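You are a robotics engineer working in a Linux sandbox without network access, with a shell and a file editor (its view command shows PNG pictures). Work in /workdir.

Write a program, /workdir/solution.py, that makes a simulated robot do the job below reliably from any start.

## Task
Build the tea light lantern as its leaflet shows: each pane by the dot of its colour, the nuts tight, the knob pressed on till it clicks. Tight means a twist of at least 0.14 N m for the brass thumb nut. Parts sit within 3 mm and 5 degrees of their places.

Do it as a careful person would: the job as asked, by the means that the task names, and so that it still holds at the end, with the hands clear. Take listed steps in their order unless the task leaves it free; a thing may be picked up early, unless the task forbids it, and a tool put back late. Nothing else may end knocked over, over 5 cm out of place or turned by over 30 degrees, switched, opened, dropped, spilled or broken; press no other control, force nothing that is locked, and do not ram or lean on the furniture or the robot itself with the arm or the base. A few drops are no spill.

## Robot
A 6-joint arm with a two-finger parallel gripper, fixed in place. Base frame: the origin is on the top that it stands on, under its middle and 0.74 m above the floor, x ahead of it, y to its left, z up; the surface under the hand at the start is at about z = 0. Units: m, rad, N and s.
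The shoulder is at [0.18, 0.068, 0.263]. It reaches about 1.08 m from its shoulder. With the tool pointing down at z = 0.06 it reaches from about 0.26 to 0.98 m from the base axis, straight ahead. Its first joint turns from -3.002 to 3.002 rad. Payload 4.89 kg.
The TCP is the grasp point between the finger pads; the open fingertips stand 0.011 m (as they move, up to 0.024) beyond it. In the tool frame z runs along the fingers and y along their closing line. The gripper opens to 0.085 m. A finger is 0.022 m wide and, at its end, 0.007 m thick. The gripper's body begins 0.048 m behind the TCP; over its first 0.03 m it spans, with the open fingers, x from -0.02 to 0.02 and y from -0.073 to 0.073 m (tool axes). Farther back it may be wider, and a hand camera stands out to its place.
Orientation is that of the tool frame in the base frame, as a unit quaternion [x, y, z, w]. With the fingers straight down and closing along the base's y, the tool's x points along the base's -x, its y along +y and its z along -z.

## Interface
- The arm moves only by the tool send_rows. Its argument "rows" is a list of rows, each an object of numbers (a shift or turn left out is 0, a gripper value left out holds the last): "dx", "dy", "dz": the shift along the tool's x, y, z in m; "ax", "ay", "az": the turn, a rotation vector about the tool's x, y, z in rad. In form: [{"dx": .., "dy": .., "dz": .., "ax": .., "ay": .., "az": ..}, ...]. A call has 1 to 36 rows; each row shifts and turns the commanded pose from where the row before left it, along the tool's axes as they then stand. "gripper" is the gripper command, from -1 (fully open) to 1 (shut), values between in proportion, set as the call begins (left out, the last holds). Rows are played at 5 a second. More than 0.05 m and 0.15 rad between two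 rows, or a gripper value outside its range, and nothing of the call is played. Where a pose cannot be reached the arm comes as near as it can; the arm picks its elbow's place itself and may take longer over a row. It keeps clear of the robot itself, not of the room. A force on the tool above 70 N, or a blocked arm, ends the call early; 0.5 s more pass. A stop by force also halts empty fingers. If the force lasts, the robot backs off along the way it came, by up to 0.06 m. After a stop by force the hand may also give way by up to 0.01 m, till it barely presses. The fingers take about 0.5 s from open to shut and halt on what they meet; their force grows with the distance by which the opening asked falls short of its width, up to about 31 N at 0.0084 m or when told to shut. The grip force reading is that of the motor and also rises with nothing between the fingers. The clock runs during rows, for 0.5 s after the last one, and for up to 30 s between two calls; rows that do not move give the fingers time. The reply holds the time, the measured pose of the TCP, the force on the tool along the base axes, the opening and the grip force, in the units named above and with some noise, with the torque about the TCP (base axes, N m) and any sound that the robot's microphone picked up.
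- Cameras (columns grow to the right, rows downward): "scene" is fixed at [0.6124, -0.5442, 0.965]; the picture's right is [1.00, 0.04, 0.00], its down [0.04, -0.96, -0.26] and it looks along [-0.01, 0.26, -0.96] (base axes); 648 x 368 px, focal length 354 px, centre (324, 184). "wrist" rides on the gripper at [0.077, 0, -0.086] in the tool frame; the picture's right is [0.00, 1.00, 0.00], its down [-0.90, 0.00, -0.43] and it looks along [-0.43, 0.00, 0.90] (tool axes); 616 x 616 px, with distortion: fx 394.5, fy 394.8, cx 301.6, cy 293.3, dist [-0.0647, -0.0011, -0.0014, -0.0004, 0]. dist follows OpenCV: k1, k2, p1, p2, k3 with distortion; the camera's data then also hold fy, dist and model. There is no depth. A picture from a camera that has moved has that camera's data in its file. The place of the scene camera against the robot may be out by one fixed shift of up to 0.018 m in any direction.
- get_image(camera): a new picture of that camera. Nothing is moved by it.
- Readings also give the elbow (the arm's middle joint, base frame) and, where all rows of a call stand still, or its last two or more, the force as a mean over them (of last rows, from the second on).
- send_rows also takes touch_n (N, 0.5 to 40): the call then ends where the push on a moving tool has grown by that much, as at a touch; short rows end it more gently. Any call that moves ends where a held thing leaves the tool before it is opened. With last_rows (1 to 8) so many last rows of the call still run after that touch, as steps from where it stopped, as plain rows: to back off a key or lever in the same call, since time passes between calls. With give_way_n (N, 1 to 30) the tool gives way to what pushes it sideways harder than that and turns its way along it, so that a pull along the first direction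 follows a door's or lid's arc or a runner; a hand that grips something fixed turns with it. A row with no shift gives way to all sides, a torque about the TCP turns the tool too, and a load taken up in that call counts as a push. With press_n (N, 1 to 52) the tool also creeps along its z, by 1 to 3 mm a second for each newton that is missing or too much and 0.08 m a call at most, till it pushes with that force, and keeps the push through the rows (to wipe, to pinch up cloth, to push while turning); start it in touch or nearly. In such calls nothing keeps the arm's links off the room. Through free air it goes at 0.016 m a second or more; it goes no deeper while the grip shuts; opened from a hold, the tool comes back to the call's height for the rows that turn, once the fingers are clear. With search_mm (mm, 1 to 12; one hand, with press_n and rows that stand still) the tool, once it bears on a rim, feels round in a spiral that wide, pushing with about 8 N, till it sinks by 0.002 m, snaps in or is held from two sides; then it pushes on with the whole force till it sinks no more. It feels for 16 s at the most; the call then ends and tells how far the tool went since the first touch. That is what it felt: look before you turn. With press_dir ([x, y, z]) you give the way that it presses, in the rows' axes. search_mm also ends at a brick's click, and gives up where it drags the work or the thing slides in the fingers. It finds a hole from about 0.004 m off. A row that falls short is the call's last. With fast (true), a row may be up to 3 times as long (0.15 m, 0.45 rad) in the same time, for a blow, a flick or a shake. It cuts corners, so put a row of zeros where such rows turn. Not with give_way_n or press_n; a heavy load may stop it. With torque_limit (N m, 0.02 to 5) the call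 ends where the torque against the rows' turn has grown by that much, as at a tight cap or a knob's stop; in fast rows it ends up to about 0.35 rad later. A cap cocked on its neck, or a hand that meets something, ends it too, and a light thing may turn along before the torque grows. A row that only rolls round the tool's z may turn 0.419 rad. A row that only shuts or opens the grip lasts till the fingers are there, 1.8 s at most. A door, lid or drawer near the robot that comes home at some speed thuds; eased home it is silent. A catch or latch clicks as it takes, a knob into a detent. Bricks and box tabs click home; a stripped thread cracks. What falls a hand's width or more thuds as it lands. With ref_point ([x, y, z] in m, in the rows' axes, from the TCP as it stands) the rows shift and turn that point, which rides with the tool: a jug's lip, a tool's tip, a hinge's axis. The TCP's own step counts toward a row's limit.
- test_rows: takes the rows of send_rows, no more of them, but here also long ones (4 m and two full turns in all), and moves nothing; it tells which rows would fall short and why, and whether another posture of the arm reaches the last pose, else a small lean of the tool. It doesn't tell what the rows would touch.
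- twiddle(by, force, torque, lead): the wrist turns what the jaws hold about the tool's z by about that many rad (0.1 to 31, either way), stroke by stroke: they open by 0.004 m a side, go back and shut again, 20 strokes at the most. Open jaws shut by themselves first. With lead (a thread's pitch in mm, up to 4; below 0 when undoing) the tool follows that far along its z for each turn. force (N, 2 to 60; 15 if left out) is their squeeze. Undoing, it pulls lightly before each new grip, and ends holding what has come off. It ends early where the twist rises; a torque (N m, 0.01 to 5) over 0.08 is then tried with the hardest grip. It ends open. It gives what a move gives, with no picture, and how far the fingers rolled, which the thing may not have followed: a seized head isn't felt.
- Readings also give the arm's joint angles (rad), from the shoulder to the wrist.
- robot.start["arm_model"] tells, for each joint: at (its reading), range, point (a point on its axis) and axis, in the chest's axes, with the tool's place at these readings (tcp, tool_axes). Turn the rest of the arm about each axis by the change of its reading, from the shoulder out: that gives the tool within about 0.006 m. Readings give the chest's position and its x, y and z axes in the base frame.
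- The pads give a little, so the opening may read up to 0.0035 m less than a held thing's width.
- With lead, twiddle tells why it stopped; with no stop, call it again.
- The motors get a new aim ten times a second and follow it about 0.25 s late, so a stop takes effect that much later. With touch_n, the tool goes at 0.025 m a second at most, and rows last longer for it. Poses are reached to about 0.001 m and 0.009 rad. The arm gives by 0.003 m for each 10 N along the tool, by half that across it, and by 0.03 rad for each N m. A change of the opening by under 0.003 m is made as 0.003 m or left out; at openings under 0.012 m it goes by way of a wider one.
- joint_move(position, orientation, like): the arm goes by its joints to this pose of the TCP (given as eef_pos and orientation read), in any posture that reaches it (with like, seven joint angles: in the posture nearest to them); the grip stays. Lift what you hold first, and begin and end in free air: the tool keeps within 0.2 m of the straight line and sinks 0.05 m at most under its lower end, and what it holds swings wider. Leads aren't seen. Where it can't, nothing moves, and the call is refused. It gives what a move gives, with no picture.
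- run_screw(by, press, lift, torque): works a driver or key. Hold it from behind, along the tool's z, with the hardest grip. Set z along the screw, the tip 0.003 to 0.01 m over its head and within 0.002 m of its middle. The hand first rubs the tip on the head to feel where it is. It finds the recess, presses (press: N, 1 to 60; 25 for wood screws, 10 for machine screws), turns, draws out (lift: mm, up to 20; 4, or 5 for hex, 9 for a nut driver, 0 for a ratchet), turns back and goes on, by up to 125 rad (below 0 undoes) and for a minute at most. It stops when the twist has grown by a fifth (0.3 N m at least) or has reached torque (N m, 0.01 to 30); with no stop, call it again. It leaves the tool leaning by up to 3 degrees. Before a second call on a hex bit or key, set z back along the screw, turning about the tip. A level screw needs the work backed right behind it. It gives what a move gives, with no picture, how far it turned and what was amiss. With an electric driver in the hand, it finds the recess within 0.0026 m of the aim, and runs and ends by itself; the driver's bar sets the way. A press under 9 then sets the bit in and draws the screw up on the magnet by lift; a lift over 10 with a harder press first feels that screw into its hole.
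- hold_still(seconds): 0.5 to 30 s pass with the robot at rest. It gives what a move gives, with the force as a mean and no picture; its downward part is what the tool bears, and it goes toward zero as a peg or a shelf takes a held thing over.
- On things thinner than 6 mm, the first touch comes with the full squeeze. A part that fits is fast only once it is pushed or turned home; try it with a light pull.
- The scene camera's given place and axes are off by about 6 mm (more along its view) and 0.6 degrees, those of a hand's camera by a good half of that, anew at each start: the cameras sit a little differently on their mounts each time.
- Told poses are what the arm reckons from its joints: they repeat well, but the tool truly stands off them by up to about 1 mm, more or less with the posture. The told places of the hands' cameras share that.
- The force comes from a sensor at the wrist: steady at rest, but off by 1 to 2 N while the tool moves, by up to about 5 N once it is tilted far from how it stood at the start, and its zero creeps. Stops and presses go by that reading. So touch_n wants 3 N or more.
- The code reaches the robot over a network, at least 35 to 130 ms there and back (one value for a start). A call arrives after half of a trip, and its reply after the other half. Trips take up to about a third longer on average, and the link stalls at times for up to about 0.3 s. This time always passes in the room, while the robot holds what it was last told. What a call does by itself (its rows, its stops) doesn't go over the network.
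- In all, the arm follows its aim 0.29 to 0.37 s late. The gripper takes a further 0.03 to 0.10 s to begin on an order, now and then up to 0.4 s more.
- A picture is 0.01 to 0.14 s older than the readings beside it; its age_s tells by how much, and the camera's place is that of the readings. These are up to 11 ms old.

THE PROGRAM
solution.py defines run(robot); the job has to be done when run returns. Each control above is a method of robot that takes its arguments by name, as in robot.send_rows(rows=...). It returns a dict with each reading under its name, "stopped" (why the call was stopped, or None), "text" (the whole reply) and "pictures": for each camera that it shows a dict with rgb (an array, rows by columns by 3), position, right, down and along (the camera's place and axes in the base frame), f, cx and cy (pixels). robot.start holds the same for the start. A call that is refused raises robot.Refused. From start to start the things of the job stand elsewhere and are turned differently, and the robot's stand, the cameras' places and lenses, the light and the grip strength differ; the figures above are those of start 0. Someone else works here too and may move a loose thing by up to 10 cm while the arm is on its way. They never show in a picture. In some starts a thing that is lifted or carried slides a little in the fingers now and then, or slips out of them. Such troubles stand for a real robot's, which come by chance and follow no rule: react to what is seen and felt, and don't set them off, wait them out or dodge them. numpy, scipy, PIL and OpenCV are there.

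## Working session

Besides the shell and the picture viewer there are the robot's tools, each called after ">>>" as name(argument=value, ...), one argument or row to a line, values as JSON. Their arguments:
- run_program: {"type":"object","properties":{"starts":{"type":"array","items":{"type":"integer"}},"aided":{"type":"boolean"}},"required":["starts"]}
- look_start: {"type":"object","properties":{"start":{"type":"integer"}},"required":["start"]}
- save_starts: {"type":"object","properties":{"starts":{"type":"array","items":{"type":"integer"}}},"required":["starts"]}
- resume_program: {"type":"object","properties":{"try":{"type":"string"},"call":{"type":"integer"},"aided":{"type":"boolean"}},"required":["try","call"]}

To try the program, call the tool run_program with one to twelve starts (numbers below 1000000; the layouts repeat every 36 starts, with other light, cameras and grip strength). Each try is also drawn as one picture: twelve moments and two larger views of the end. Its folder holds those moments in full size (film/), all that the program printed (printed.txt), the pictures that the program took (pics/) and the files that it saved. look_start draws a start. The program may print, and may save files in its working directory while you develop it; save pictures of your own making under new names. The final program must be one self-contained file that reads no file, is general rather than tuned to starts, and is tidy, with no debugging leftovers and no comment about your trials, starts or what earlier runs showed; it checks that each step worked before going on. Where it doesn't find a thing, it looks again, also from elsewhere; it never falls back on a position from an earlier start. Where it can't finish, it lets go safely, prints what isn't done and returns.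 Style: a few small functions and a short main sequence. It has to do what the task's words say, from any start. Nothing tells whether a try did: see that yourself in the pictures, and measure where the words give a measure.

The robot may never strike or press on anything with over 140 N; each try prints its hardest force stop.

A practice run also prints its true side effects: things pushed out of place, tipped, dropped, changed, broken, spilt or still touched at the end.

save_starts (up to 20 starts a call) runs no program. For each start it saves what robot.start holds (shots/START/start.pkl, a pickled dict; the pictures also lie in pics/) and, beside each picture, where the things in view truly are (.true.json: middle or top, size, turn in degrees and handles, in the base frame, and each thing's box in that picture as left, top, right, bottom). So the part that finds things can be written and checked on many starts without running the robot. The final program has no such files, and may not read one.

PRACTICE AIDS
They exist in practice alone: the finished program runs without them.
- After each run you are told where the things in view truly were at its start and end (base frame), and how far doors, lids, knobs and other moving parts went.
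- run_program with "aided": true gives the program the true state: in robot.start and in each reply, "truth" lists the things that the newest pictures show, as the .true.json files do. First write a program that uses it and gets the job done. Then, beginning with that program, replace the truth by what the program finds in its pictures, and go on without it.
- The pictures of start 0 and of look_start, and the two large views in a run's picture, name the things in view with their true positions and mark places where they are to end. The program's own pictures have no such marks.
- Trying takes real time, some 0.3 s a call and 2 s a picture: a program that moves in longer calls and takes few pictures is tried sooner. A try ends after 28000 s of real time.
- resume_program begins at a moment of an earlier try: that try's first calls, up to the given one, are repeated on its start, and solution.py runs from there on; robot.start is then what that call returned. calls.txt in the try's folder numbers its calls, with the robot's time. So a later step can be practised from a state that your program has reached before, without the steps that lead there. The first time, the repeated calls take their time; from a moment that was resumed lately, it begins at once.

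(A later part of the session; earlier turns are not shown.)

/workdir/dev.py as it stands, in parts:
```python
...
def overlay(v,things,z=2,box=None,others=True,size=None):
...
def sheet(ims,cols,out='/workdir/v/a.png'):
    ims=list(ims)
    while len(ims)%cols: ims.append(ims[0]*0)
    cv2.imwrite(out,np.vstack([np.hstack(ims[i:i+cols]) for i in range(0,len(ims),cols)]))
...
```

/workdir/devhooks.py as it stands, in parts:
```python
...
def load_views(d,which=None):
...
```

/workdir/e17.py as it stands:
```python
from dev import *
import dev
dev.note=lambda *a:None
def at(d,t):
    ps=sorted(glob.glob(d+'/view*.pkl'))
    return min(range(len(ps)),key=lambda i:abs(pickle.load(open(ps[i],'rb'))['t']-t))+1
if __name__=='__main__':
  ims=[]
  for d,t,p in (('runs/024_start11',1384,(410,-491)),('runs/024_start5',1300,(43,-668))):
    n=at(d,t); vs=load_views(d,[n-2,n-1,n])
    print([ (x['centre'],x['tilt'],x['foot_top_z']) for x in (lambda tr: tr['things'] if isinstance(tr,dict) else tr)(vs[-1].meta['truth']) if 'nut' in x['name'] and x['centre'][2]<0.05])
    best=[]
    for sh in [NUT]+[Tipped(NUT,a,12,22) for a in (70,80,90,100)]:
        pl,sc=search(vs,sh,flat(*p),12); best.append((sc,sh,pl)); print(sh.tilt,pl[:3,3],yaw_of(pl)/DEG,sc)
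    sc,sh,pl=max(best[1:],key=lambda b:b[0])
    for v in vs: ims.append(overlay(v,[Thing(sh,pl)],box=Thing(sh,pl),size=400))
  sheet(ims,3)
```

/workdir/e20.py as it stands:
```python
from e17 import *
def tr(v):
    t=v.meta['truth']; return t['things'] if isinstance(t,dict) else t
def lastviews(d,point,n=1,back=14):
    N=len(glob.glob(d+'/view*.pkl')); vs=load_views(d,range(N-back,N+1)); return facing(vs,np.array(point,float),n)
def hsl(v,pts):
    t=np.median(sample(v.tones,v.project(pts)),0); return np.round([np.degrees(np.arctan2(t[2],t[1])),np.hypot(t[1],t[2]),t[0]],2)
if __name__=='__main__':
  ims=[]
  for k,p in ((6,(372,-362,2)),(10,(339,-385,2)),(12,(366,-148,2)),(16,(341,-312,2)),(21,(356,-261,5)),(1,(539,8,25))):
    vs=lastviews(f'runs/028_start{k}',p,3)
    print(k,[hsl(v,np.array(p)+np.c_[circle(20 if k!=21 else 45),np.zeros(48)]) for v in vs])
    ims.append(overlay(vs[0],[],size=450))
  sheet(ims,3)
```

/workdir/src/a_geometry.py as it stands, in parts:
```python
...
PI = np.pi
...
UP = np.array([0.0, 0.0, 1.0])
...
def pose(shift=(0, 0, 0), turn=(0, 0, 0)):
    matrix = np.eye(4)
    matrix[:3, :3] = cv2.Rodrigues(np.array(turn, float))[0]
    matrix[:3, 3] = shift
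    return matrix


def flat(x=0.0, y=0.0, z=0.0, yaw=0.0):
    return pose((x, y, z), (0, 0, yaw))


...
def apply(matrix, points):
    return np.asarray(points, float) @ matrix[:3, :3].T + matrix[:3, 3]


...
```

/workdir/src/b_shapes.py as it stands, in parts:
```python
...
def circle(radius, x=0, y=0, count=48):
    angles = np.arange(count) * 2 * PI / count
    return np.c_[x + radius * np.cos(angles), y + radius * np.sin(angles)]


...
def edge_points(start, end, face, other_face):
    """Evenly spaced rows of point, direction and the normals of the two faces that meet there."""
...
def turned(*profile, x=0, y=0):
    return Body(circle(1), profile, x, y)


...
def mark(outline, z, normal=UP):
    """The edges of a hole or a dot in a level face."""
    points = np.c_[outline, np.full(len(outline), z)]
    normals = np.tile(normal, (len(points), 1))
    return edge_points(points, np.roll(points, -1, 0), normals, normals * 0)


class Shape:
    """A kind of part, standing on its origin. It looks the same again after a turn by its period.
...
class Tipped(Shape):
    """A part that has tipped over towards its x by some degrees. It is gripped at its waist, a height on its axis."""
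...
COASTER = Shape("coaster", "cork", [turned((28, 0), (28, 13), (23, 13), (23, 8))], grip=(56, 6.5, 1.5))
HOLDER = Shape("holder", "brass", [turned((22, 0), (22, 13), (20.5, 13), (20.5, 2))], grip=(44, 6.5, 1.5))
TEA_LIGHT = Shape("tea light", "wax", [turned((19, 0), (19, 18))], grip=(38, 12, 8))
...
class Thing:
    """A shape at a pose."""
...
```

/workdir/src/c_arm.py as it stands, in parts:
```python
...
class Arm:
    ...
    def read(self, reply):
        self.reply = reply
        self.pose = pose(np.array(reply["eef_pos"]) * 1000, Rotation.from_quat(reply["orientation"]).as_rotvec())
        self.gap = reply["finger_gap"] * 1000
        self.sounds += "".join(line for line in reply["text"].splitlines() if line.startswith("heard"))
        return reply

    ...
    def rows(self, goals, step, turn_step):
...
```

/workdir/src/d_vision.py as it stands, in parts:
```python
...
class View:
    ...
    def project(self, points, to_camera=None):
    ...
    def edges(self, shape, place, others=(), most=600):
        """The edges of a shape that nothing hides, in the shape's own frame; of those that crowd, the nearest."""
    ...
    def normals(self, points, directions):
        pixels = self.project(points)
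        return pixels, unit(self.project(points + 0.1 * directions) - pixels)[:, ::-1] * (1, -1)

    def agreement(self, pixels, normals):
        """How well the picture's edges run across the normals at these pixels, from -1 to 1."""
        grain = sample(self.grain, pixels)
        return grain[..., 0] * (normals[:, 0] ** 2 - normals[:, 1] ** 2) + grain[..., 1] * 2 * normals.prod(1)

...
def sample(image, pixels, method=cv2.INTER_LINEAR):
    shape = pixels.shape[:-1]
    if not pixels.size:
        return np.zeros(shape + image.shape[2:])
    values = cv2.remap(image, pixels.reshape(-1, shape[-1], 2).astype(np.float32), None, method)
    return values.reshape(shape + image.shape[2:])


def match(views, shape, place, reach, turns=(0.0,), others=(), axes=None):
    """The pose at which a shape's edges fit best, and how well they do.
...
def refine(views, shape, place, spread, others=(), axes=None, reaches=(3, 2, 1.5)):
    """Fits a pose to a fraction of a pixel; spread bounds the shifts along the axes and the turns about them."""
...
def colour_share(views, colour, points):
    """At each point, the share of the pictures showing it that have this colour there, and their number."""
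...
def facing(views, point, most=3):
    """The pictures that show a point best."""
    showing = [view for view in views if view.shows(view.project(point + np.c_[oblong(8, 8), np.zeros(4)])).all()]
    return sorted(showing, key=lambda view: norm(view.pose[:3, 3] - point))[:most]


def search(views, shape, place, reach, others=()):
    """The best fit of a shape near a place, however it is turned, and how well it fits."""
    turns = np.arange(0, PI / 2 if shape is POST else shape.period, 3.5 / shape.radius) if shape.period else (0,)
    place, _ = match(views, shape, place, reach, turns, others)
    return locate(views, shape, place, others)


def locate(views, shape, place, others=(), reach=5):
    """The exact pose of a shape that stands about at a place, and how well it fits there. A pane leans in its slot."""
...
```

```bash
cd /workdir && cut -c1-210 runs/030_start19/log.txt | grep -v "^ *[0-9]* accept" | sed -n 15,110p
```

```text
  41 candidates
  41 hemmed in nut [603.2 -268.9]
  41 grasp nut 0 [603.2 -268.9 29.0] posture [-0.68 0.63 320.8] lean 0.00 way 3 opening 40 hold x 0.00
  54   see nut [0.15 0.01 0.00] [0.00 0.00 0.00] 0.48 1.00
  63   see nut [0.36 0.02 0.00] [0.00 0.00 0.00] 0.47 1.00
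  64   closed 22 17.00 21.60 17.90
  64   hold moved [0.08 -0.58 -0.00] [0.01 -0.03 -0.00] 0.33
  66 touch down nut 0 [370.4 -218.4 0.00] lean 0.18
  73   lower 30.00 True foot [-39.5 164.5 30.3] [-0.20 -0.10 -0.40]
  74   miss [0.16 -0.14 -0.66] 0
  76   lower 6.00 True foot [-39.4 164.0 6.27] [-0.20 -0.10 -0.50]
  79     stop [370.4 -218.4 29.5] gap 21.60 stopped in row 9: the force on the tool changed by as much as was asked; the commanded pose now lies on the ro 
  79   lower -12.00 False foot [-39.3 163.8 -0.43] [-0.40 0.30 0.60]
  82 CHECKPOINT 0 real 91.70 cpu 13.03 MB 268
  82 grasp coaster 0 [454.5 -139.6 26.4] posture [-0.67 -0.67 515.5] lean 0.00 way 3 opening 74 hold x 0.00
  87   see coaster [0.09 0.58 0.00] [0.00 0.00 0.00] 0.59 0.90
  94   see coaster [0.52 -0.08 0.00] [0.00 0.00 0.00] 0.42 0.92
  96   closed 56 51.00 54.40 16.70
  96   hold moved [-0.16 0.01 0.00] [-0.13 -0.00 0.00] 0.37
 101 drop at [483.7 -287.3 139.7] [16.5 43.9 139.5]
 102 TROUBLE DROPPED coaster
 111   see post [0.29 -0.14 0.00] [0.00 0.00 -0.12] 0.63 0.98
 111   see nut [0.07 0.34 0.00] [0.00 0.00 -0.00] 0.62 1.00
 111 candidates coaster t0 [ 459. -312.   20.] 0.46;
 124 candidates coaster t0 [ 459. -313.   20.] 0.47;
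 124   aslant coaster [459.3 -312.5 20.2] 0.14 0.52
 124 grasp coaster 0 [459.4 -312.5 46.6] posture [-0.93 -0.93 422.2] lean 0.14 way 3 opening 74 hold x 0.00
 132   see coaster [0.21 0.03 0.00] [0.00 0.00 -0.00] 0.45 0.83
 141   see coaster [-0.00 -0.05 0.00] [0.00 -0.00 0.00] 0.42 0.79
 142   closed 56 51.00 54.70 17.50
 142   hold moved [-0.14 -1.50 0.00] [-0.00 0.00 -0.00] 0.30
 144   seat [0.00 0.00 17.0] -89.95
 148     v27 truth-est (tool axes) [0.33 -0.04 -0.23] tilt 179
 148   hold [0.04 0.02 0.03] [-0.01 0.11 0.00] 0.76 gap 54.70
 148   lantern [0.18 0.01 0.00] -0.04 0.57
 155     v28 truth-est (tool axes) [0.13 0.19 -0.64] tilt 179
 155   hold [0.03 0.00 -0.02] [0.02 0.05 0.01] 0.83 gap 54.70
 155   lantern [0.19 -0.27 0.00] 0.07 0.62
 159   miss [-0.02 -0.06 -0.59] 2
 161   lower 18.00 True foot [-0.26 0.13 18.2] [-0.30 -0.10 0.40]
 161   lower 23.00 True foot [-0.26 0.13 18.2] [-0.30 -0.10 0.40]
 163     stop [494.6 -333.2 42.6] gap 54.70 stopped in row 7: the force on the tool changed by as much as was asked; the commanded pose now lies on the ro 
 163   lower 11.00 False foot [-0.19 0.17 16.1] [0.00 0.20 0.30]
 167   left True [-0.18 0.92 0.00] 0.40 True
 167 CHECKPOINT 1 real 167.41 cpu 21.18 MB 268
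 167 grasp holder 0 [732.3 -333.5 28.3] posture [-0.64 0.41 173.5] lean 0.00 way 3 opening 62 hold x 0.00
 172   see holder [1.57 0.74 0.00] [0.00 0.00 0.00] 0.55 1.00
 179   see holder [-1.22 -0.54 0.00] [0.00 0.00 0.00] 0.51 1.00
 181   closed 44 39.00 43.90 22.30
 181   hold moved [-0.03 0.57 -0.00] [-0.03 0.05 -0.00] 0.47
 186 drop at [494.4 -333.0 140.2] [-0.39 0.26 140.0]
 187 TROUBLE DROPPED holder
 196   see post [0.18 -0.37 0.00] [0.00 0.00 -0.14] 0.68 0.97
 196 candidates holder t0 [ 494. -332.   30.] 0.74;
 209 candidates holder t0 [ 494. -332.   30.] 0.73;
 209 grasp holder 0 [493.6 -332.5 58.3] posture [-0.90 0.15 380.6] lean 0.00 way 3 opening 62 hold x 0.00
 214   see holder [-0.16 0.29 0.00] [0.00 0.00 0.00] 0.57 1.00
 222   see holder [0.56 -0.36 0.00] [0.00 0.00 0.00] 0.48 1.00
 224   closed 44 39.00 43.90 22.10
 224   hold moved [0.07 -0.60 0.00] [-0.03 0.06 0.00] 0.48
 225   seat [0.00 0.00 25.5] -30.28
 227     v41 truth-est (tool axes) [-0.18 0.26 -0.19] tilt 0
 227   hold [-0.01 0.01 0.03] [-0.02 0.01 0.00] 0.84 gap 43.90
 227   lantern [-0.25 0.18 0.00] -0.08 0.59
 234     v42 truth-est (tool axes) [0.01 0.15 -0.58] tilt 0
 234   hold [0.01 0.02 -0.00] [-0.03 -0.02 0.00] 0.86 gap 43.90
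 234   lantern [0.01 0.02 0.00] 0.06 0.60
 236   miss [0.25 0.04 -0.40] 0
 238     stop [493.8 -332.4 58.0] gap 43.90 stopped in row 9: the force on the tool changed by as much as was asked; the commanded pose now lies on the ro 
 238   lower 26.50 False foot [-0.32 0.26 30.0] [-0.20 -0.20 0.60]
 240   miss [0.41 -0.21 0.40] 0
 242     stop [493.3 -331.0 58.0] gap 43.90 stopped in row 8: the force on the tool changed by as much as was asked; the commanded pose now lies on the ro 
 242   lower 26.50 False foot [0.20 1.65 30.0] [0.00 0.10 0.30]
 245   miss [0.32 0.04 0.60] 1
 247     stop [494.1 -333.4 57.9] gap 43.90 stopped in row 7: the force on the tool changed by as much as was asked; the commanded pose now lies on the ro 
 247   lower 26.50 False foot [-0.65 -0.69 29.9] [-0.30 0.10 0.00]
 248     v43 truth-est (tool axes) [0.02 -0.37 -0.46] tilt 0
 248   hold [-0.01 -0.00 -0.05] [-0.00 -0.09 -0.00] 0.85 gap 43.90
 248   lantern [0.20 0.01 0.00] 0.04 0.61
 251   miss [0.16 -0.47 -0.00] 2
 254     stop [495.3 -331.7 57.9] gap 43.90 stopped in row 8: the force on the tool changed by as much as was asked; the commanded pose now lies on the ro 
 254   lower 26.50 False foot [1.27 -0.05 29.9] [-0.10 0.10 0.40]
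 255   miss [0.05 -0.37 0.40] 0
 258     stop [493.4 -332.5 57.9] gap 43.90 stopped in row 8: the force on the tool changed by as much as was asked; the commanded pose now lies on the ro 
 258   lower 26.50 False foot [-0.98 0.41 29.9] [-0.20 -0.40 0.40]
 260   miss [0.11 -0.24 0.40] 0
 262     stop [496.2 -332.2 57.7] gap 43.90 stopped in row 8: the force on the tool changed by as much as was asked; the commanded pose now lies on the ro 
 262   lower 26.50 False foot [1.74 -0.97 29.7] [0.10 -0.50 0.10]
 263     v44 truth-est (tool axes) [0.05 -0.36 -0.45] tilt 0
 263   hold [0.00 0.00 -0.07] [0.01 0.00 0.00] 0.84 gap 43.90
 263   lantern [-0.29 -0.14 0.00] -0.08 0.62
 266   miss [0.07 0.20 0.10] 2
 269     stop [495.7 -331.0 58.0] gap 43.90 stopped in row 9: the force on the tool changed by as much as was asked; the commanded pose now lies on the ro 
 269   lower 26.50 False foot [2.06 0.52 30.0] [-0.10 -0.20 0.70]
 274   miss [0.17 0.48 0.40] 4
 277     stop [493.7 -330.9 57.9] gap 43.90 stopped in row 9: the force on the tool changed by as much as was asked; the commanded pose now lies on the ro 
```

```bash
cd /workdir && cat drops.py; for n in 028 029 030; do python drops.py $n | grep -E "coaster|holder|light" | cut -c1-170; done
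```

```text
import glob,re,sys,numpy as np
for d in sorted(glob.glob('runs/%s_*'%sys.argv[1])):
    L=open(d+'/log.txt').read().splitlines(); out=[]
    for i,l in enumerate(L):
        if 'drop at' in l or 'SLIP' in l:
            name=L[i+1].split('DROPPED ')[-1] if 'drop at' in l else 'SLIP '+l.split('SLIP ')[1].split(' at')[0]
            v=[float(x) for x in re.findall(r'\[(.*?)\]',l)[-1].split()]
            tr=[];ok=False
            for m in L[i+2:]:
                if 'CHECKPOINT' in m: ok=True;break
                if 'TROUBLE' in m: tr.append(m.split('TROUBLE ')[1].replace('the ','')[:22])
            out.append('%s@%s r%.0f %s%s'%(name,l[:4].strip(),max(abs(v[0]),abs(v[1])),'ok' if ok else 'FAIL',tr[:3] if tr else ''))
    print(d[9:],'; '.join(out))
start1 SLIP nut@66 r80 ok; coaster@146 r210 ok; holder@220 r194 ok; tea light@296 r94 ok; post@379 r137 ok; post@505 r50 ok; knob@1185 r82 ok
start10 tea light@218 r107 ok; red pane@456 r42 FAIL['no red pane was found']
start14 SLIP nut@67 r0 ok; SLIP coaster@116 r67 ok; holder@198 r18 FAIL['no holder was found']
start20 coaster@65 r17 ok; post@256 r42 ok; red pane@452 r63 ok; green pane@666 r19 FAIL['no green pane was foun']
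start23 coaster@142 r57 ok['coaster slipped out of']; SLIP coaster@186 r40 ok; SLIP tea light@315 r192 FAIL['tea light has gone fro', 'tea light has gone fro', 'tea light
start28 SLIP nut@103 r1 ok; holder@188 r78 ok; tea light@269 r8 ok; post@349 r61 ok; post@488 r99 ok
start13 coaster@132 r34 ok; holder@228 r39 ok['holder has gone from i', 'holder has gone from i']; tea light@348 r24 ok
start17 SLIP nut@67 r29 ok; coaster@116 r15 ok; holder@191 r21 ok; tea light@272 r19 ok
start19 coaster@101 r44 ok; holder@186 r0 FAIL['holder would not go in', 'holder would not go in', 'holder would not go in']
start24 coaster@68 r46 ok; holder@148 r19 ok; tea light@236 r23 FAIL['tea light has gone fro', 'tea light has gone fro', 'tea light has gone fro']
start27 coaster@108 r1 ok; holder@197 r5 ok['holder would not go in']; tea light@385 r40 ok
start3 SLIP nut@99 r90 ok; coaster@181 r29 ok; holder@258 r29 ok['fingers did not close ']; tea light@373 r28 FAIL['tea light has gone fro', 'tea light has gone fro', 'te
start31 coaster@71 r8 ok; holder@150 r15 ok; tea light@229 r20 FAIL['fingers met something ', 'fingers met something ', 'tea light has gone fro']
start9 coaster@149 r38 ok; holder@258 r43 ok; tea light@383 r26 FAIL['fingers did not close ', 'fingers did not close ', 'tea light has gone fro']
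```

```bash
cd /workdir && cat > e23.py <<'E'
from e20 import *
ims=[]
def crop(v,pt,h=45,size=300):
    c=v.project(np.array(pt,float)); r=int(norm(v.project(np.array(pt,float)+v.pose[:3,0]*h)-c)); lo=np.clip(c-r,0,616-2*r).astype(int)
    return cv2.resize(v.rgb[lo[1]:lo[1]+2*r,lo[0]:lo[0]+2*r,::-1],(size,size),interpolation=cv2.INTER_CUBIC)
if __name__=='__main__':
  for run,t,name in (('030_start19',124,'coaster'),('030_start13',160,'coaster'),('030_start19',209,'holder'),('030_start24',265,'white'),('030_start3',400,'white'),('030_start9',440,'white')):
    d='runs/'+run; n=at(d,t); vs=load_views(d,range(n-4,n+3))
    xs=[x for v in vs for x in tr(v) if name in x['name']]; x=xs[len(xs)//2]; pt=np.array(x['centre'])*1000
    print(run,name,pt,x['tilt'],x['size'])
    for v in facing(vs,pt,3): ims.append(crop(v,pt,size=250))
  sheet(ims,6)
E
python e23.py
```

```text
030_start19 coaster [ 459. -313.   28.] 180 [0.056, 0.056, 0.013]
030_start13 coaster [ 510. -390.   28.] 0 [0.056, 0.056, 0.013]
030_start19 holder [ 494. -333.   37.] 0 [0.044, 0.044, 0.013]
030_start24 white [ 660. -385.   40.] 90 [0.038, 0.038, 0.028]
030_start3 white [ 515. -190.   15.] 147 [0.038, 0.038, 0.028]
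030_start9 white [250. 659.  19.] 90 [0.038, 0.038, 0.028]
```

View /workdir/v/a.png

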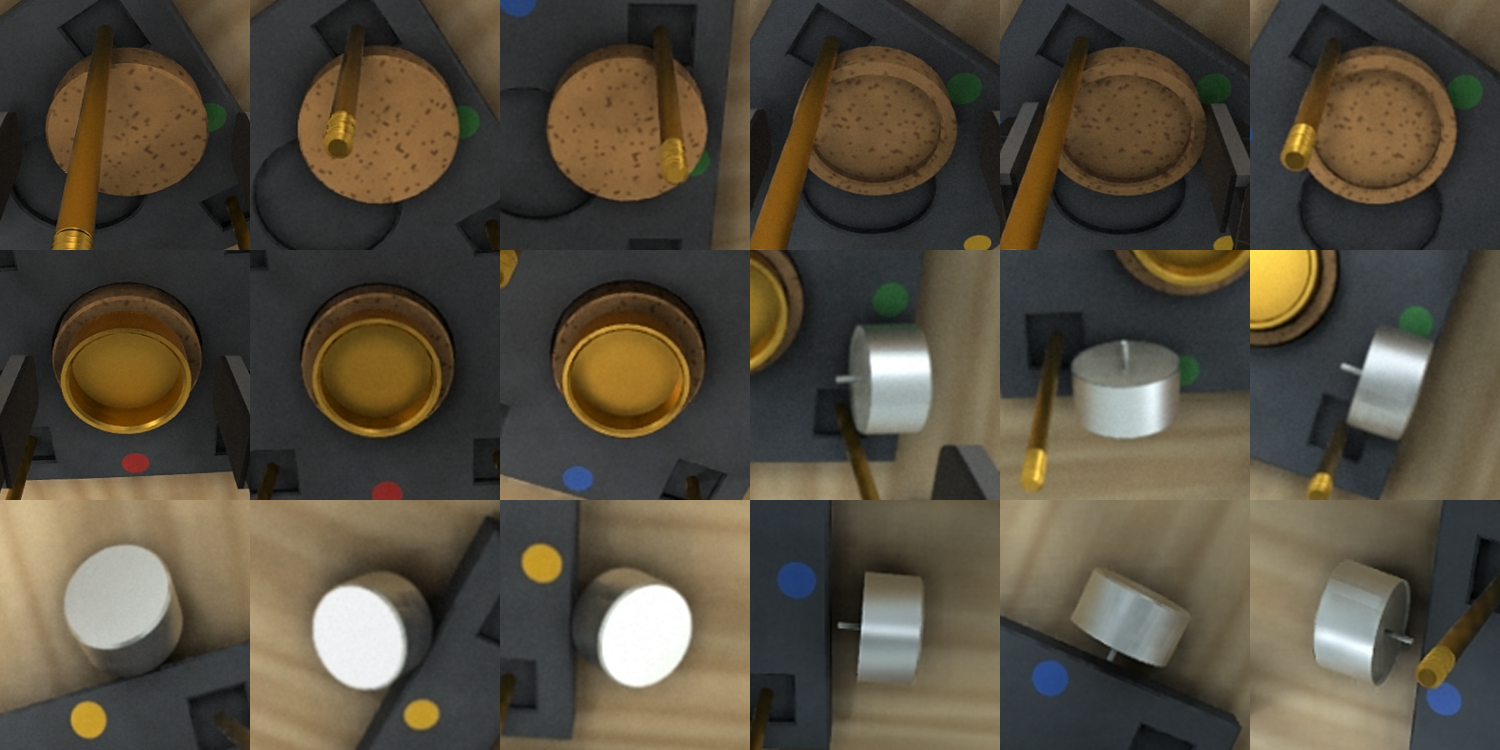

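```bash
cd /workdir && awk '$1>=255 && $1<=365' runs/030_start9/log.txt | cut -c1-170 | grep -v "stop \["; echo; awk '$1>=195 && $1<=235' runs/030_start27/log.txt | cut -c1-170 | grep -v "stop \["
```

```text
 258 drop at [279.5 695.2 140.5] [-42.8 21.7 139.3]
 260 TROUBLE DROPPED holder
 269   see cowl [-0.90 0.45 0.00] [0.00 0.00 0.00] 0.70 0.97
 269   see post [0.02 0.23 0.00] [0.00 0.00 -0.31] 0.70 0.80
 269   see post [-0.09 0.18 0.00] [0.00 0.00 -0.45] 0.66 0.85
 269   see tea light [0.34 -0.34 0.00] [0.00 0.00 0.00] 0.75 1.00
 269 candidates holder t0 [279. 693.  20.] 0.79; holder t0 [278. 693.  30.] 0.75;
 294 candidates holder t0 [279. 693.  20.] 0.76; holder t0 [277. 694.  30.] 0.58; yellow pane t90 [278. 713.  20.] 0.53;
 294   aslant yellow pane [278.0 713.2 15.0] 7.44 0.58
 294 accept holder 0 [279.4 692.7 20.0] 0.00 0.76
 294 grasp holder 0 [281.7 692.7 48.2] posture [1.05 1.04 188.0] lean 6.00 way 3 opening 62 hold x -0.68
 329   see holder [-0.09 0.01 0.00] [0.00 0.00 0.00] 0.53 1.00
 337   see holder [0.80 0.12 0.00] [0.00 0.00 0.00] 0.49 1.00
 339   closed 44 39.00 43.70 19.70
 339   hold moved [0.38 -0.09 0.04] [-0.09 0.00 -0.00] 0.48
 340   seat [0.00 0.00 25.5] 0.43
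 343     v47 truth-est (tool axes) [0.61 -0.19 -0.97] tilt 0
 343   hold [0.00 0.00 0.00] [-0.02 0.08 0.01] 0.78 gap 43.70
 343   lantern [-0.27 0.13 0.00] 0.07 0.56
 351     v48 truth-est (tool axes) [0.36 0.12 -1.08] tilt 0
 351   hold [-0.01 0.01 0.01] [0.02 0.03 -0.01] 0.73 gap 43.70
 351   lantern [-0.19 -0.15 0.00] -0.05 0.60
 352   miss [0.25 0.01 0.51] 0
 355   lower 26.50 True foot [-0.22 0.17 27.8] [0.00 -0.30 2.30]
 355   lower 31.50 True foot [-0.22 0.17 27.8] [0.00 -0.30 2.30]
 356   lower 19.50 False foot [-0.08 0.17 27.7] [0.00 0.50 0.70]
 358   lower 19.50 False foot [-0.11 0.24 27.7] [0.00 0.20 1.00]
 362   left True [0.48 0.46 0.00] 0.55 True
 362 CHECKPOINT 2 real 368.99 cpu 92.92 MB 272
 362 grasp tea light 0 [192.7 604.7 34.7] posture [1.14 -0.70 307.4] lean 0.00 way 3 opening 56 hold x 0.00

 197 drop at [624.6 -408.5 139.6] [5.17 3.46 139.6]
 198 TROUBLE DROPPED holder
 207   see post [-0.00 0.07 0.00] [0.00 0.00 -0.02] 0.69 0.84
 207 candidates holder t0 [ 622. -414.   30.] 0.76;
 220 candidates holder t0 [ 622. -414.   30.] 0.73;
 220 accept holder 0 [621.8 -414.4 30.0] 0.00 0.73
 220 grasp holder 0 [621.8 -414.4 58.3] posture [-0.83 -0.04 225.7] lean 0.00 way 3 opening 62 hold x -0.00
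 226   see holder [-0.86 0.70 0.00] [0.00 0.00 0.00] 0.64 1.00
 234   see holder [-0.27 0.24 0.00] [0.00 0.00 0.00] 0.57 1.00
```

```bash
cd /workdir && cat > e24.py <<'E'
from e20 import *
for run,t,name in (('030_start24',265,'white'),('030_start3',400,'white'),('030_start9',440,'white'),('030_start31',260,'white'),('030_start13',380,'white')):
    d='runs/'+run; n=at(d,t); vs=load_views(d,range(n-6,n+1))
    xs=[x for v in vs for x in tr(v) if name in x['name']]; x=xs[len(xs)//2]; pt=np.array(x['centre'])*1000
    print(run,pt,x['tilt'])
    g=pt+np.array(list(itertools.product((-7,-3,0,3,7),repeat=3)))
    for v in facing(vs,pt,6):
        t=sample(v.tones,v.project(g)); h=np.degrees(np.arctan2(t[:,2],t[:,1])); s=np.hypot(t[:,1],t[:,2])
        print('  ',np.percentile(h,(10,50,90)).round(),np.percentile(s,(10,50,90)),np.percentile(t[:,0],(10,50,90)),colour_share([v],'wax',g)[0].mean().round(2))
E
python e24.py
```

```text
030_start24 [ 660. -385.   40.] 90
   [-129. -126. -124.] [0.19 0.2  0.3 ] [-0.39 -0.21  0.26] 0.22
   [-125. -122. -118.] [0.28 0.31 0.32] [-0.12  0.12  0.45] 0.34
   [-125. -118. -112.] [0.04 0.27 0.29] [-0.41  0.38  0.53] 0.8
   [-126. -122. -112.] [0.27 0.29 0.31] [-0.33  0.23  0.53] 0.56
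   [-125. -123. -119.] [0.28 0.3  0.31] [-0.22  0.2   0.5 ] 0.42
   [-125. -124. -113.] [0.23 0.27 0.3 ] [-0.21  0.22  0.53] 0.63
030_start3 [ 515. -190.   15.] 147
   [-120. -117. -116.] [0.31 0.33 0.33] [0.37 0.61 0.62] 0.06
   [-120. -116. -115.] [0.32 0.32 0.33] [0.57 0.67 0.67] 0.02
   [-121. -120. -120.] [0.32 0.32 0.32] [0.55 0.57 0.58] 0.0
   [-122. -121. -120.] [0.3 0.3 0.3] [0.3  0.33 0.35] 0.22
   [-122. -122. -121.] [0.3  0.3  0.31] [0.42 0.45 0.46] 0.06
   [-124. -123. -122.] [0.3 0.3 0.3] [0.04 0.39 0.41] 0.39
030_start9 [250. 659.  19.] 90
   [-125. -124. -122.] [0.26 0.29 0.31] [0.21 0.27 0.4 ] 0.7
   [-125. -123. -120.] [0.18 0.3  0.32] [-0.76  0.3   0.54] 0.3
   [-126. -124. -123.] [0.28 0.31 0.31] [0.15 0.2  0.32] 0.26
   [-129. -124. -122.] [0.15 0.27 0.31] [-0.72  0.24  0.4 ] 0.38
   [-131. -125. -121.] [0.17 0.26 0.31] [-0.91 -0.01  0.52] 0.14
   [-131. -127. -119.] [0.17 0.19 0.31] [-1.02 -0.56  0.59] 0.14
030_start31 [ 584. -269.   40.] 90
   [-125. -121. -118.] [0.28 0.3  0.3 ] [0.14 0.27 0.5 ] 0.62
   [-125. -123. -120.] [0.15 0.17 0.3 ] [-0.24 -0.06  0.28] 0.54
   [-124. -119. -117.] [0.27 0.29 0.31] [-0.22  0.29  0.64] 0.53
   [-125. -122. -119.] [0.27 0.29 0.31] [-0.29  0.05  0.41] 0.47
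   [-125. -122. -114.] [0.27 0.3  0.31] [-0.24  0.17  0.59] 0.53
   [-125. -119. -115.] [0.26 0.29 0.31] [0.25 0.52 0.64] 0.66
030_start13 [ 692. -348.   14.] 0
   [-131. -128. -126.] [0.2  0.21 0.22] [-0.04  0.02  0.05] 0.96
   [-132. -130. -128.] [0.2  0.2  0.21] [0.21 0.27 0.3 ] 0.97
   [-132. -130. -129.] [0.2  0.2  0.21] [0.19 0.25 0.29] 0.96
   [-129. -127. -125.] [0.21 0.22 0.22] [0.32 0.43 0.46] 0.99
   [-128. -127. -126.] [0.21 0.21 0.22] [0.39 0.44 0.46] 1.0
   [-133. -131. -129.] [0.19 0.2  0.21] [0.05 0.13 0.14] 0.96
```

```bash
cd /workdir && cat > e25.py <<'E'
import glob,re,numpy as np,collections
S=collections.defaultdict(list); first=collections.defaultdict(list)
for d in sorted(glob.glob('runs/02[0-9]_*')+glob.glob('runs/03*_*')):
    try: L=open(d+'/log.txt').read().splitlines()
    except: continue
    seat=None
    for l in L:
        if '  seat [' in l and l.count('[')==1: seat=float(re.findall(r'\[(.*?)\]',l)[0].split()[2]); rows=[]
        if seat is not None and ' lower ' in l:
            v=re.findall(r'\[(.*?)\]',l); rows.append((l.split()[3],float(v[0].split()[2]),float(v[1].split()[2])))
        if seat is not None and ('  left ' in l or 'twiddle' in l) and rows:
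            S[seat].append((rows[-1][1]-seat,d[5:],len(rows))); seat=None
        if 'TROUBLE' in l: seat=None
for k,v in S.items():
    a=np.array([x[0] for x in v]); print(k,len(a),np.percentile(a,(0,5,50,95,100)).round(1),[(round(x[0],1),x[1]) for x in sorted(v)[-5:]],'retries',sum(x[2]>4 for x in v))
E
python e25.py
cat > e26.py <<'E'
from e20 import *
for d in sorted(glob.glob('runs/02[4-7]_*'))[:40]:
    L=[l for l in open(d+'/log.txt') if 'see tea light' in l]
    if not L: continue
    n=at(d,float(L[0].split()[0])); v=load_views(d,[n])[0]; t=[t for t in v.things if t.shape is TEA_LIGHT]
    if t: print(d[5:],hsl(v,apply(t[0].pose,TEA_LIGHT.inside)),v.meta['wood'],end=' | ')
E
python e26.py
```

```text
17.0 230 [-1.5 -1.1 -0.3  0.7  2.2] [(1.0, '025_start53'), (1.1, '025_start54'), (1.2, '025_start56'), (1.6, '024_start5'), (2.2, '029_start26')] retries 11
25.5 53 [-1.4 -0.5  0.1  1.3  2.2] [(1.0, '025_start54'), (1.3, '025_start52'), (1.4, '024_start5'), (1.5, '028_start16'), (2.2, '030_start9')] retries 1
27.5 47 [-1.9 -1.3 -0.4  1.   2.1] [(0.8, '028_start16'), (0.9, '029_start28'), (1.0, '029_start20'), (2.0, '030_start17'), (2.1, '028_start21')] retries 0
20.5 131 [-0.8 -0.5  0.4  3.6 15.2] [(7.1, '025_start45'), (7.1, '029_start26'), (7.2, '024_start3'), (7.5, '024_start8'), (15.2, '025_start54')] retries 1
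95.0 31 [-1.7 -1.  -0.2  0.5  1.1] [(0.3, '020_start3'), (0.4, '024_start3'), (0.4, '025_start52'), (0.5, '025_start54'), (1.1, '025_start55')] retries 2
111.0 121 [-1.4 -0.9 -0.2  0.7  2.2] [(0.9, '025_start54'), (1.3, '025_start53'), (1.4, '025_start50'), (2.1, '020_start33'), (2.2, '020_start33')] retries 0
98.0 26 [-1.3 -1.  -0.2  0.7  0.7] [(0.3, '029_start18'), (0.5, '020_start3'), (0.6, '025_start54'), (0.7, '025_start52'), (0.7, '029_start30')] retries 0
141.5 26 [-1.2 -1.  -0.2  0.8  1. ] [(0.2, '025_start53'), (0.3, '029_start30'), (0.4, '029_start18'), (0.9, '025_start54'), (1.0, '025_start52')] retries 0
64.5 20 [-6.5 -6.1 -5.8 -5.3 -5.2] [(-5.5, '028_start16'), (-5.4, '028_start16'), (-5.3, '028_start6'), (-5.3, '029_start26'), (-5.2, '029_start6')] retries 0
024_start11 [-129.15    0.2     0.33] [4.87 0.11 0.26] | 024_start15 [-128.24    0.2     0.43] [4.87 0.09 0.24] | 024_start2 [-127.04    0.21    0.29] [4.96 0.11 0.23] | 024_start3 [-127.52    0.21    0.4 ] [4.9  0.14 0.29] | 024_start33 [-128.65    0.19    0.15] [4.9  0.12 0.28] | 024_start4 [-128.49    0.2     0.31] [4.78 0.12 0.29] | 024_start5 [-126.78    0.2     0.33] [4.94 0.11 0.25] | 024_start8 [-128.36    0.21    0.39] [4.85 0.08 0.23] | 025_start15 [-128.26    0.2     0.28] [4.88 0.09 0.24] | 025_start33 [-129.96    0.19    0.19] [4.91 0.12 0.28] | 025_start45 [-128.28    0.21    0.35] [4.85 0.11 0.24] | 025_start46 [-128.39    0.2     0.2 ] [4.98 0.18 0.3 ] | 025_start48 [-129.44    0.2     0.14] [4.89 0.15 0.28] | 025_start49 [-129.34    0.2     0.21] [4.83 0.1  0.21] | 025_start50 [-125.75    0.21    0.32] [4.89 0.16 0.27] | 025_start52 [-129.48    0.2     0.36] [4.83 0.11 0.26] | 025_start53 [-127.02    0.2     0.33] [4.77 0.15 0.26] | 025_start54 [-129.06    0.2     0.32] [4.91 0.13 0.27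] | 025_start55 [-127.79    0.2     0.23] [4.87 0.17 0.31] | 025_start56 [-128.24    0.2     0.3 ] [4.8  0.12 0.29] | Traceback (most recent call last):
  File "/workdir/e26.py", line 3, in <module>
    L=[l for l in open(d+'/log.txt') if 'see tea light' in l]
                  ~~~~^^^^^^^^^^^^^^
FileNotFoundError: [Errno 2] No such file or directory: 'runs/026_start33/log.txt'
```

```bash
cd /workdir && cat runs/02[4-9]_*/log.txt | grep "  top " | awk '{print $3}' | sort -n | awk '{a[NR]=$1} END{print NR, a[1],a[int(NR*.05)],a[int(NR*.5)],a[int(NR*.95)],a[NR]}'; for d in runs/02[4-9]_* runs/030*; do [ -f $d/log.txt ] && awk '/  seat \[0.00 0.00 17.0\]/{f=1} f&&/ lower /{l=$0} f&&/  left /{print l; exit}' $d/log.txt | sed 's/.*foot \[//; s/\].*//' | awk '{print $3-17}'; done | sort -n | tr '\n' ' '; echo; for s in 030_start17 028_start21 028_start16 024_start5; do python - <<E
from e20 import *
d='runs/$s'; ps=sorted(glob.glob(d+'/view*.pkl'))
out={}
for p in ps:
    t=pickle.load(open(p,'rb'))['truth']; t=t['things'] if isinstance(t,dict) else t
    for x in t or []:
        if any(k in x['name'] for k in ('white','holder','coaster')): out[x['name']]=(x['centre'],x['tilt'])
print(d,out)
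E
done; awk '$1>=235 && $1<=345' runs/030_start27/log.txt | cut -c1-150 | grep -E "lower|truth|hold" | head -30
```

```text
110 -1.41 -0.61 0.03 0.50 35.33
-1.5 -1.2 -1.1 -1.1 -1 -0.9 -0.9 -0.8 -0.7 -0.7 -0.7 -0.6 -0.6 -0.6 -0.5 -0.5 -0.5 -0.4 -0.4 -0.4 -0.3 -0.2 -0.2 -0.1 -0.1 -0.1 -0.1 -0.1 0 0 0.1 0.2 0.2 0.2 0.2 0.2 0.3 0.3 0.4 0.7 0.7 0.8 0.9 1.1 
runs/030_start17 {'cork coaster': ([0.552, -0.255, 0.023], 0), 'tea light holder': ([0.552, -0.256, 0.032], 0), 'white tea light': ([0.553, -0.255, 0.042], 0)}
runs/028_start21 {'cork coaster': ([0.59, -0.195, 0.023], 0), 'tea light holder': ([0.59, -0.196, 0.032], 0), 'white tea light': ([0.59, -0.197, 0.042], 0)}
runs/028_start16 {'cork coaster': ([0.635, -0.329, 0.023], 0), 'tea light holder': ([0.635, -0.329, 0.032], 0), 'white tea light': ([0.634, -0.329, 0.042], 0)}
runs/024_start5 {'cork coaster': ([0.214, -0.561, 0.023], 0), 'tea light holder': ([0.214, -0.56, 0.032], 0), 'white tea light': ([0.214, -0.56, 0.042], 0)}
 236   hold moved [0.03 0.03 0.00] [0.10 -0.10 -0.00] 0.52
 240     v41 truth-est (tool axes) [-1.59 -1.36 4.04] tilt 0
 240   hold [-0.56 0.03 0.74] [0.00 -0.36 0.00] 0.81 gap 44.00
 247     v42 truth-est (tool axes) [-1.19 -1.47 3.83] tilt 0
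 247   hold [-0.02 0.01 0.01] [-0.00 -0.01 -0.00] 0.90 gap 44.00
 252   lower 26.50 False foot [0.27 0.23 29.8] [-0.30 -0.40 1.50]
 257   lower 26.50 False foot [0.54 0.77 29.9] [-0.40 0.60 1.00]
 260   lower 26.50 False foot [-0.17 -0.70 32.5] [-1.00 0.90 0.50]
 261     v43 truth-est (tool axes) [-1.16 -1.62 3.85] tilt 3
 261   hold [-0.54 0.04 0.03] [-0.16 -2.24 -0.01] 0.87 gap 44.00
 265   lower 26.50 False foot [-0.05 -0.86 32.1] [-0.50 0.50 0.90]
 269   lower 26.50 False foot [-0.10 0.57 31.3] [0.00 -0.20 1.00]
 273   lower 26.50 False foot [1.31 -1.46 32.6] [0.20 0.00 0.60]
 274     v44 truth-est (tool axes) [-1.55 -1.80 4.34] tilt 7
 274   hold [-1.42 0.13 -0.03] [-0.33 -6.21 -0.04] 0.79 gap 44.00
 277   lower 26.50 False foot [2.57 -0.06 33.3] [-0.50 0.00 1.40]
 282   lower 26.50 False foot [1.87 2.41 32.9] [-0.30 -0.20 1.20]
 286   lower 26.50 False foot [-0.10 2.39 31.5] [0.20 -0.10 1.10]
 287     v45 truth-est (tool axes) [-0.15 -1.15 3.18] tilt 6
 287   hold [1.13 0.03 0.02] [-0.19 4.77 -0.02] 0.84 gap 44.00
 291   lower 26.50 False foot [-1.30 1.37 30.8] [0.80 -0.70 0.80]
 297   lower 26.50 False foot [-1.80 0.15 30.1] [1.10 0.60 1.10]
 302   lower 26.50 False foot [-1.29 -0.69 31.7] [-0.30 0.90 0.80]
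 303     v46 truth-est (tool axes) [-0.84 -1.26 3.33] tilt 2
 303   hold [-0.32 0.09 -0.06] [-0.27 -1.55 -0.02] 0.76 gap 43.50
 307   lower 26.50 False foot [0.14 -1.88 31.7] [-1.10 1.00 1.70]
 308 TROUBLE the holder would not go into its place
 308 touch down holder 0 [453.4 -493.3 0.00] lean 6.49
 315   lower 30.00 True foot [-184.3 32.7 29.5] [-0.30 -0.70 -0.20]
 319   lower 6.00 True foot [-183.7 33.7 6.38] [-0.10 -0.40 1.50]
```

```bash
cd /workdir && cat > e27.py <<'E'
from e20 import *
def tell(body,edges):
    s=Shape('t',None,[body]); s.edges=edges; return s
def inward(r,z):
    p=np.c_[circle(r),np.full(48,z)]; n=np.c_[-circle(1),np.zeros(48)]
    return edge_points(p,np.roll(p,-1,0),n,n*0)
T={'coaster':tell(turned((28,0),(28,13)),mark(circle(23),13)),'coaster2':tell(turned((28,0),(28,8.5)),inward(23,8.5)),'holder':tell(turned((22,0),(22,2)),inward(20.5,2)),'white':tell(turned((19,0),(19,18)),turned((1,18),(1,28)).edges)}
def ev(vs,s,p):
    a=[]
    for v in vs:
        pts,d=v.edges(s,p); a+=list(v.agreement(*v.normals(apply(p,pts),d@p[:3,:3].T))) if len(pts) else []
    return len(a),round(float(np.mean(a)),2) if a else None
for d in sorted(glob.glob('runs/029_*')+glob.glob('runs/030_*')):
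    L=open(d+'/log.txt').read().splitlines()
    for i,l in enumerate(L):
        if ' accept ' in l and float(l.split()[0])>60 and any(k in l for k in('coaster','holder','tea light')):
            key,sh=('coaster',COASTER) if 'coaster' in l else ('holder',HOLDER) if 'holder' in l else ('white',TEA_LIGHT)
            n=at(d,float(l.split()[0])); vs=load_views(d,range(n-2,n+1))
            xs=[x for v in vs for x in tr(v) if key in x['name']]
            if not xs: continue
            x=xs[-1]
            if 5<x['tilt']<175: continue
            p=flat(*(np.array(x['centre'])*1000-UP*(14 if key=='white' else 6.5))); p,_=match(vs,sh,p,3); p=refine(vs,sh,p,(2,2,2,0,0,0))
            print(d[5:],key,x['tilt'],p[2,3].round(1),ev(vs,T[key],p),ev(vs,T['coaster2'],p) if key=='coaster' else '')
E
python e27.py
```

```text
029_start1 coaster 0 -0.1 (198, 0.81) (128, 0.67)
029_start1 holder 0 -0.5 (111, 0.77) 
029_start1 white 0 2.6 (18, 0.06) 
029_start10 holder 0 -0.4 (108, 0.78) 
029_start10 white 0 2.0 (17, 0.23) 
029_start14 coaster 0 -0.6 (203, 0.79) (135, 0.64)
029_start18 white 0 1.7 (20, 0.14) 
029_start20 coaster 0 20.5 (197, 0.82) (121, 0.69)
029_start23 coaster 0 -0.6 (200, 0.83) (141, 0.72)
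029_start23 coaster 0 20.9 (196, 0.79) (127, 0.75)
029_start23 coaster 0 16.6 (198, 0.82) (125, 0.72)
029_start28 holder 0 -0.6 (107, 0.75) 
030_start13 coaster 0 21.3 (198, 0.74) (124, 0.65)
030_start13 white 0 2.3 (18, 0.22) 
030_start17 coaster 0 21.1 (196, 0.83) (124, 0.74)
030_start17 holder 0 29.4 (109, 0.77) 
030_start19 coaster 180 20.2 (193, -0.01) (124, 0.05)
030_start19 holder 0 30.8 (108, 0.71) 
030_start24 coaster 0 21.3 (198, 0.79) (124, 0.62)
030_start24 holder 0 29.0 (107, 0.76) 
030_start27 coaster 0 21.2 (196, 0.83) (128, 0.73)
030_start27 holder 0 26.0 (111, 0.73) 
030_start3 coaster 0 20.9 (199, 0.81) (123, 0.7)
030_start3 holder 0 20.3 (108, 0.78) 
030_start31 coaster 0 -0.4 (200, 0.85) (126, 0.72)
030_start31 holder 0 29.6 (110, 0.78) 
030_start9 coaster 180 21.3 (197, 0.04) (128, 0.08)
030_start9 holder 0 22.4 (108, 0.62) 
```

```bash
cd /workdir && cat > e28.py <<'E'
from e20 import *
ims=[]
for run,t in (('029_start1',330),('029_start10',245),('030_start13',380)):
    d='runs/'+run; L=[l for l in open(d+'/log.txt') if 'accept tea light' in l][-1]; n=at(d,float(L.split()[0])); vs=load_views(d,range(n-2,n+1))
    x=[x for v in vs for x in tr(v) if 'white' in x['name']][-1]
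    for r in (18.6,19,19.4):
      out=[]
      for h in (17,18,19,20,21):
        sh=Shape('t','wax',[turned((r,0),(r,h))]); p=flat(*(np.array(x['centre'])*1000-UP*14)); p,_=match(vs,sh,p,3); p=refine(vs,sh,p,(2,2,0,0,0,0)); out.append(match(vs,sh,p,0)[1])
      print(run,r,np.round(out,2))
for run,t in (('030_start24',265),('030_start9',440),('030_start31',260)):
    d='runs/'+run; L=[l for l in open(d+'/log.txt') if 'accept tea light' in l][1]; n=at(d,float(L.split()[0])); vs=load_views(d,range(n-2,n+1))
    x=[x for v in vs for x in tr(v) if 'white' in x['name']][-1]; c=np.array(x['centre'])*1000
    out=[]
    for h in (17,18,19,20,21):
        part=Shape('t','wax',[turned((19,0),(19,h)),turned((1,h),(1,28))]); sh=Tipped(part,90,h/2,38)
        p,s=search(vs,sh,flat(c[0],c[1],round(c[2]/20-1)*20),10); p2,s2=locate(vs,sh,p@flat(yaw=PI)); out.append((round(s,2),round(s2,2)))
        if h==19: ims+=[overlay(v,[Thing(sh,p)],box=Thing(sh,p),size=300) for v in vs]
    print(run,c,x['yaw'],np.array(out).T)
sheet(ims,5)
E
python e28.py
```

```text
029_start1 18.6 [0.75 0.77 0.78 0.77 0.77]
029_start1 19 [0.74 0.77 0.77 0.79 0.78]
029_start1 19.4 [0.67 0.69 0.73 0.76 0.75]
029_start10 18.6 [0.7  0.73 0.75 0.75 0.75]
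029_start10 19 [0.74 0.75 0.76 0.76 0.77]
029_start10 19.4 [0.72 0.72 0.74 0.74 0.75]
030_start13 18.6 [0.76 0.78 0.78 0.79 0.78]
030_start13 19 [0.74 0.76 0.77 0.78 0.78]
030_start13 19.4 [0.65 0.69 0.71 0.73 0.72]Traceback (most recent call last):
  File "/workdir/e28.py", line 12, in <module>
    d='runs/'+run; L=[l for l in open(d+'/log.txt') if 'accept tea light' in l][1]; n=at(d,float(L.split()[0])); vs=load_views(d,range(n-2,n+1))
                     ~~~~~~~~~~~~~~~~~~~~~~~~~~~~~~~~~~~~~~~~~~~~~~~~~~~~~~~~~~^^^
IndexError: list index out of range
```

View /workdir/v/a.png

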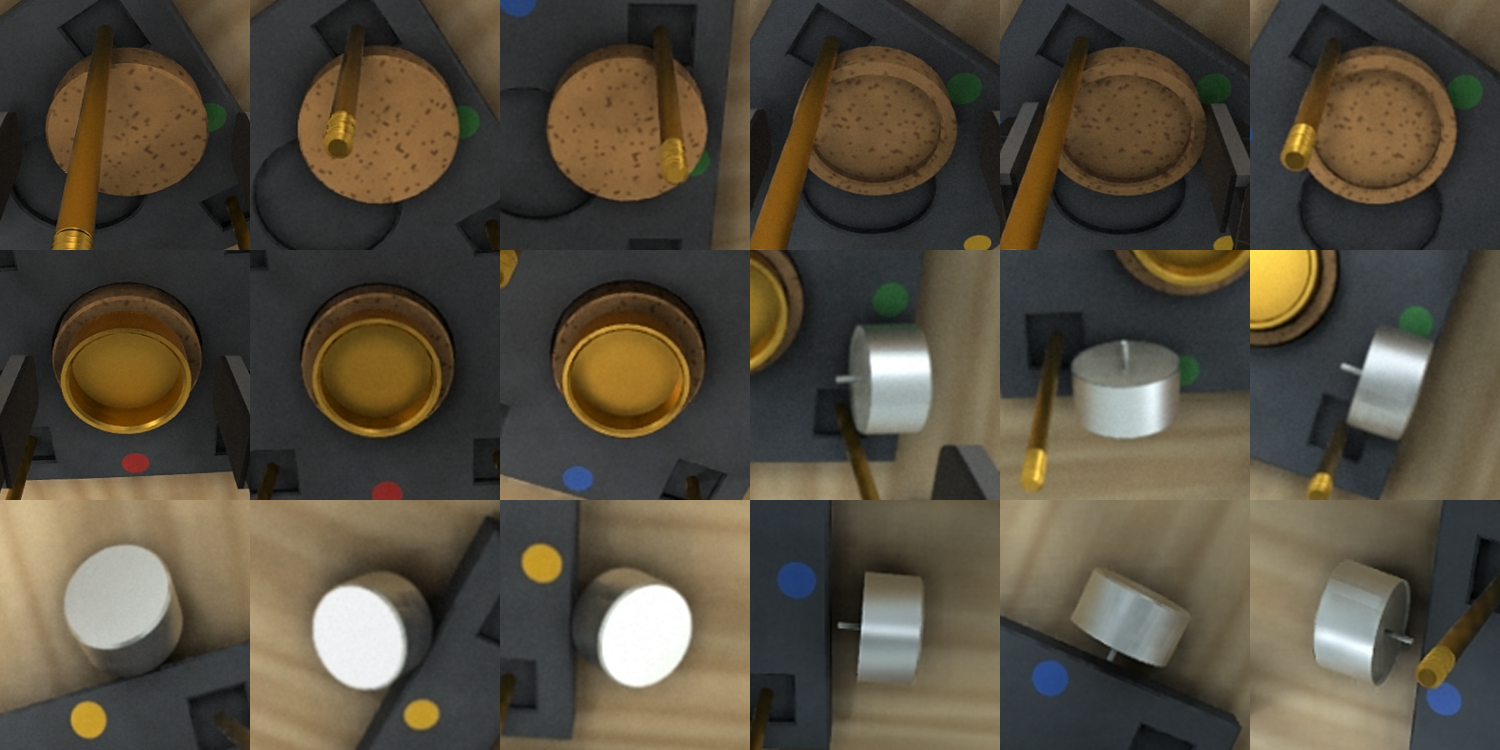

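```bash
cd /workdir && python - <<'E'
s=open('e28.py').read()
s=s.replace("for run,t in (('029_start1',330),('029_start10',245),('030_start13',380)):","for run,t in ():")
s=s.replace("if 'accept tea light' in l][1]","if 'aslant tea light' in l][0]")
open('e28.py','w').write(s)
E
python e28.py
```

```text
030_start24 [ 660. -385.   40.] -48.0 [[0.38 0.54 0.61 0.68 0.6 ]
 [0.35 0.48 0.57 0.64 0.56]]
030_start9 [250. 659.  19.] -47.0 [[0.37 0.36 0.63 0.6  0.61]
 [0.29 0.33 0.56 0.68 0.55]]
030_start31 [ 584. -269.   40.] 1.0 [[0.39 0.49 0.59 0.7  0.67]
 [0.32 0.44 0.56 0.65 0.61]]
```

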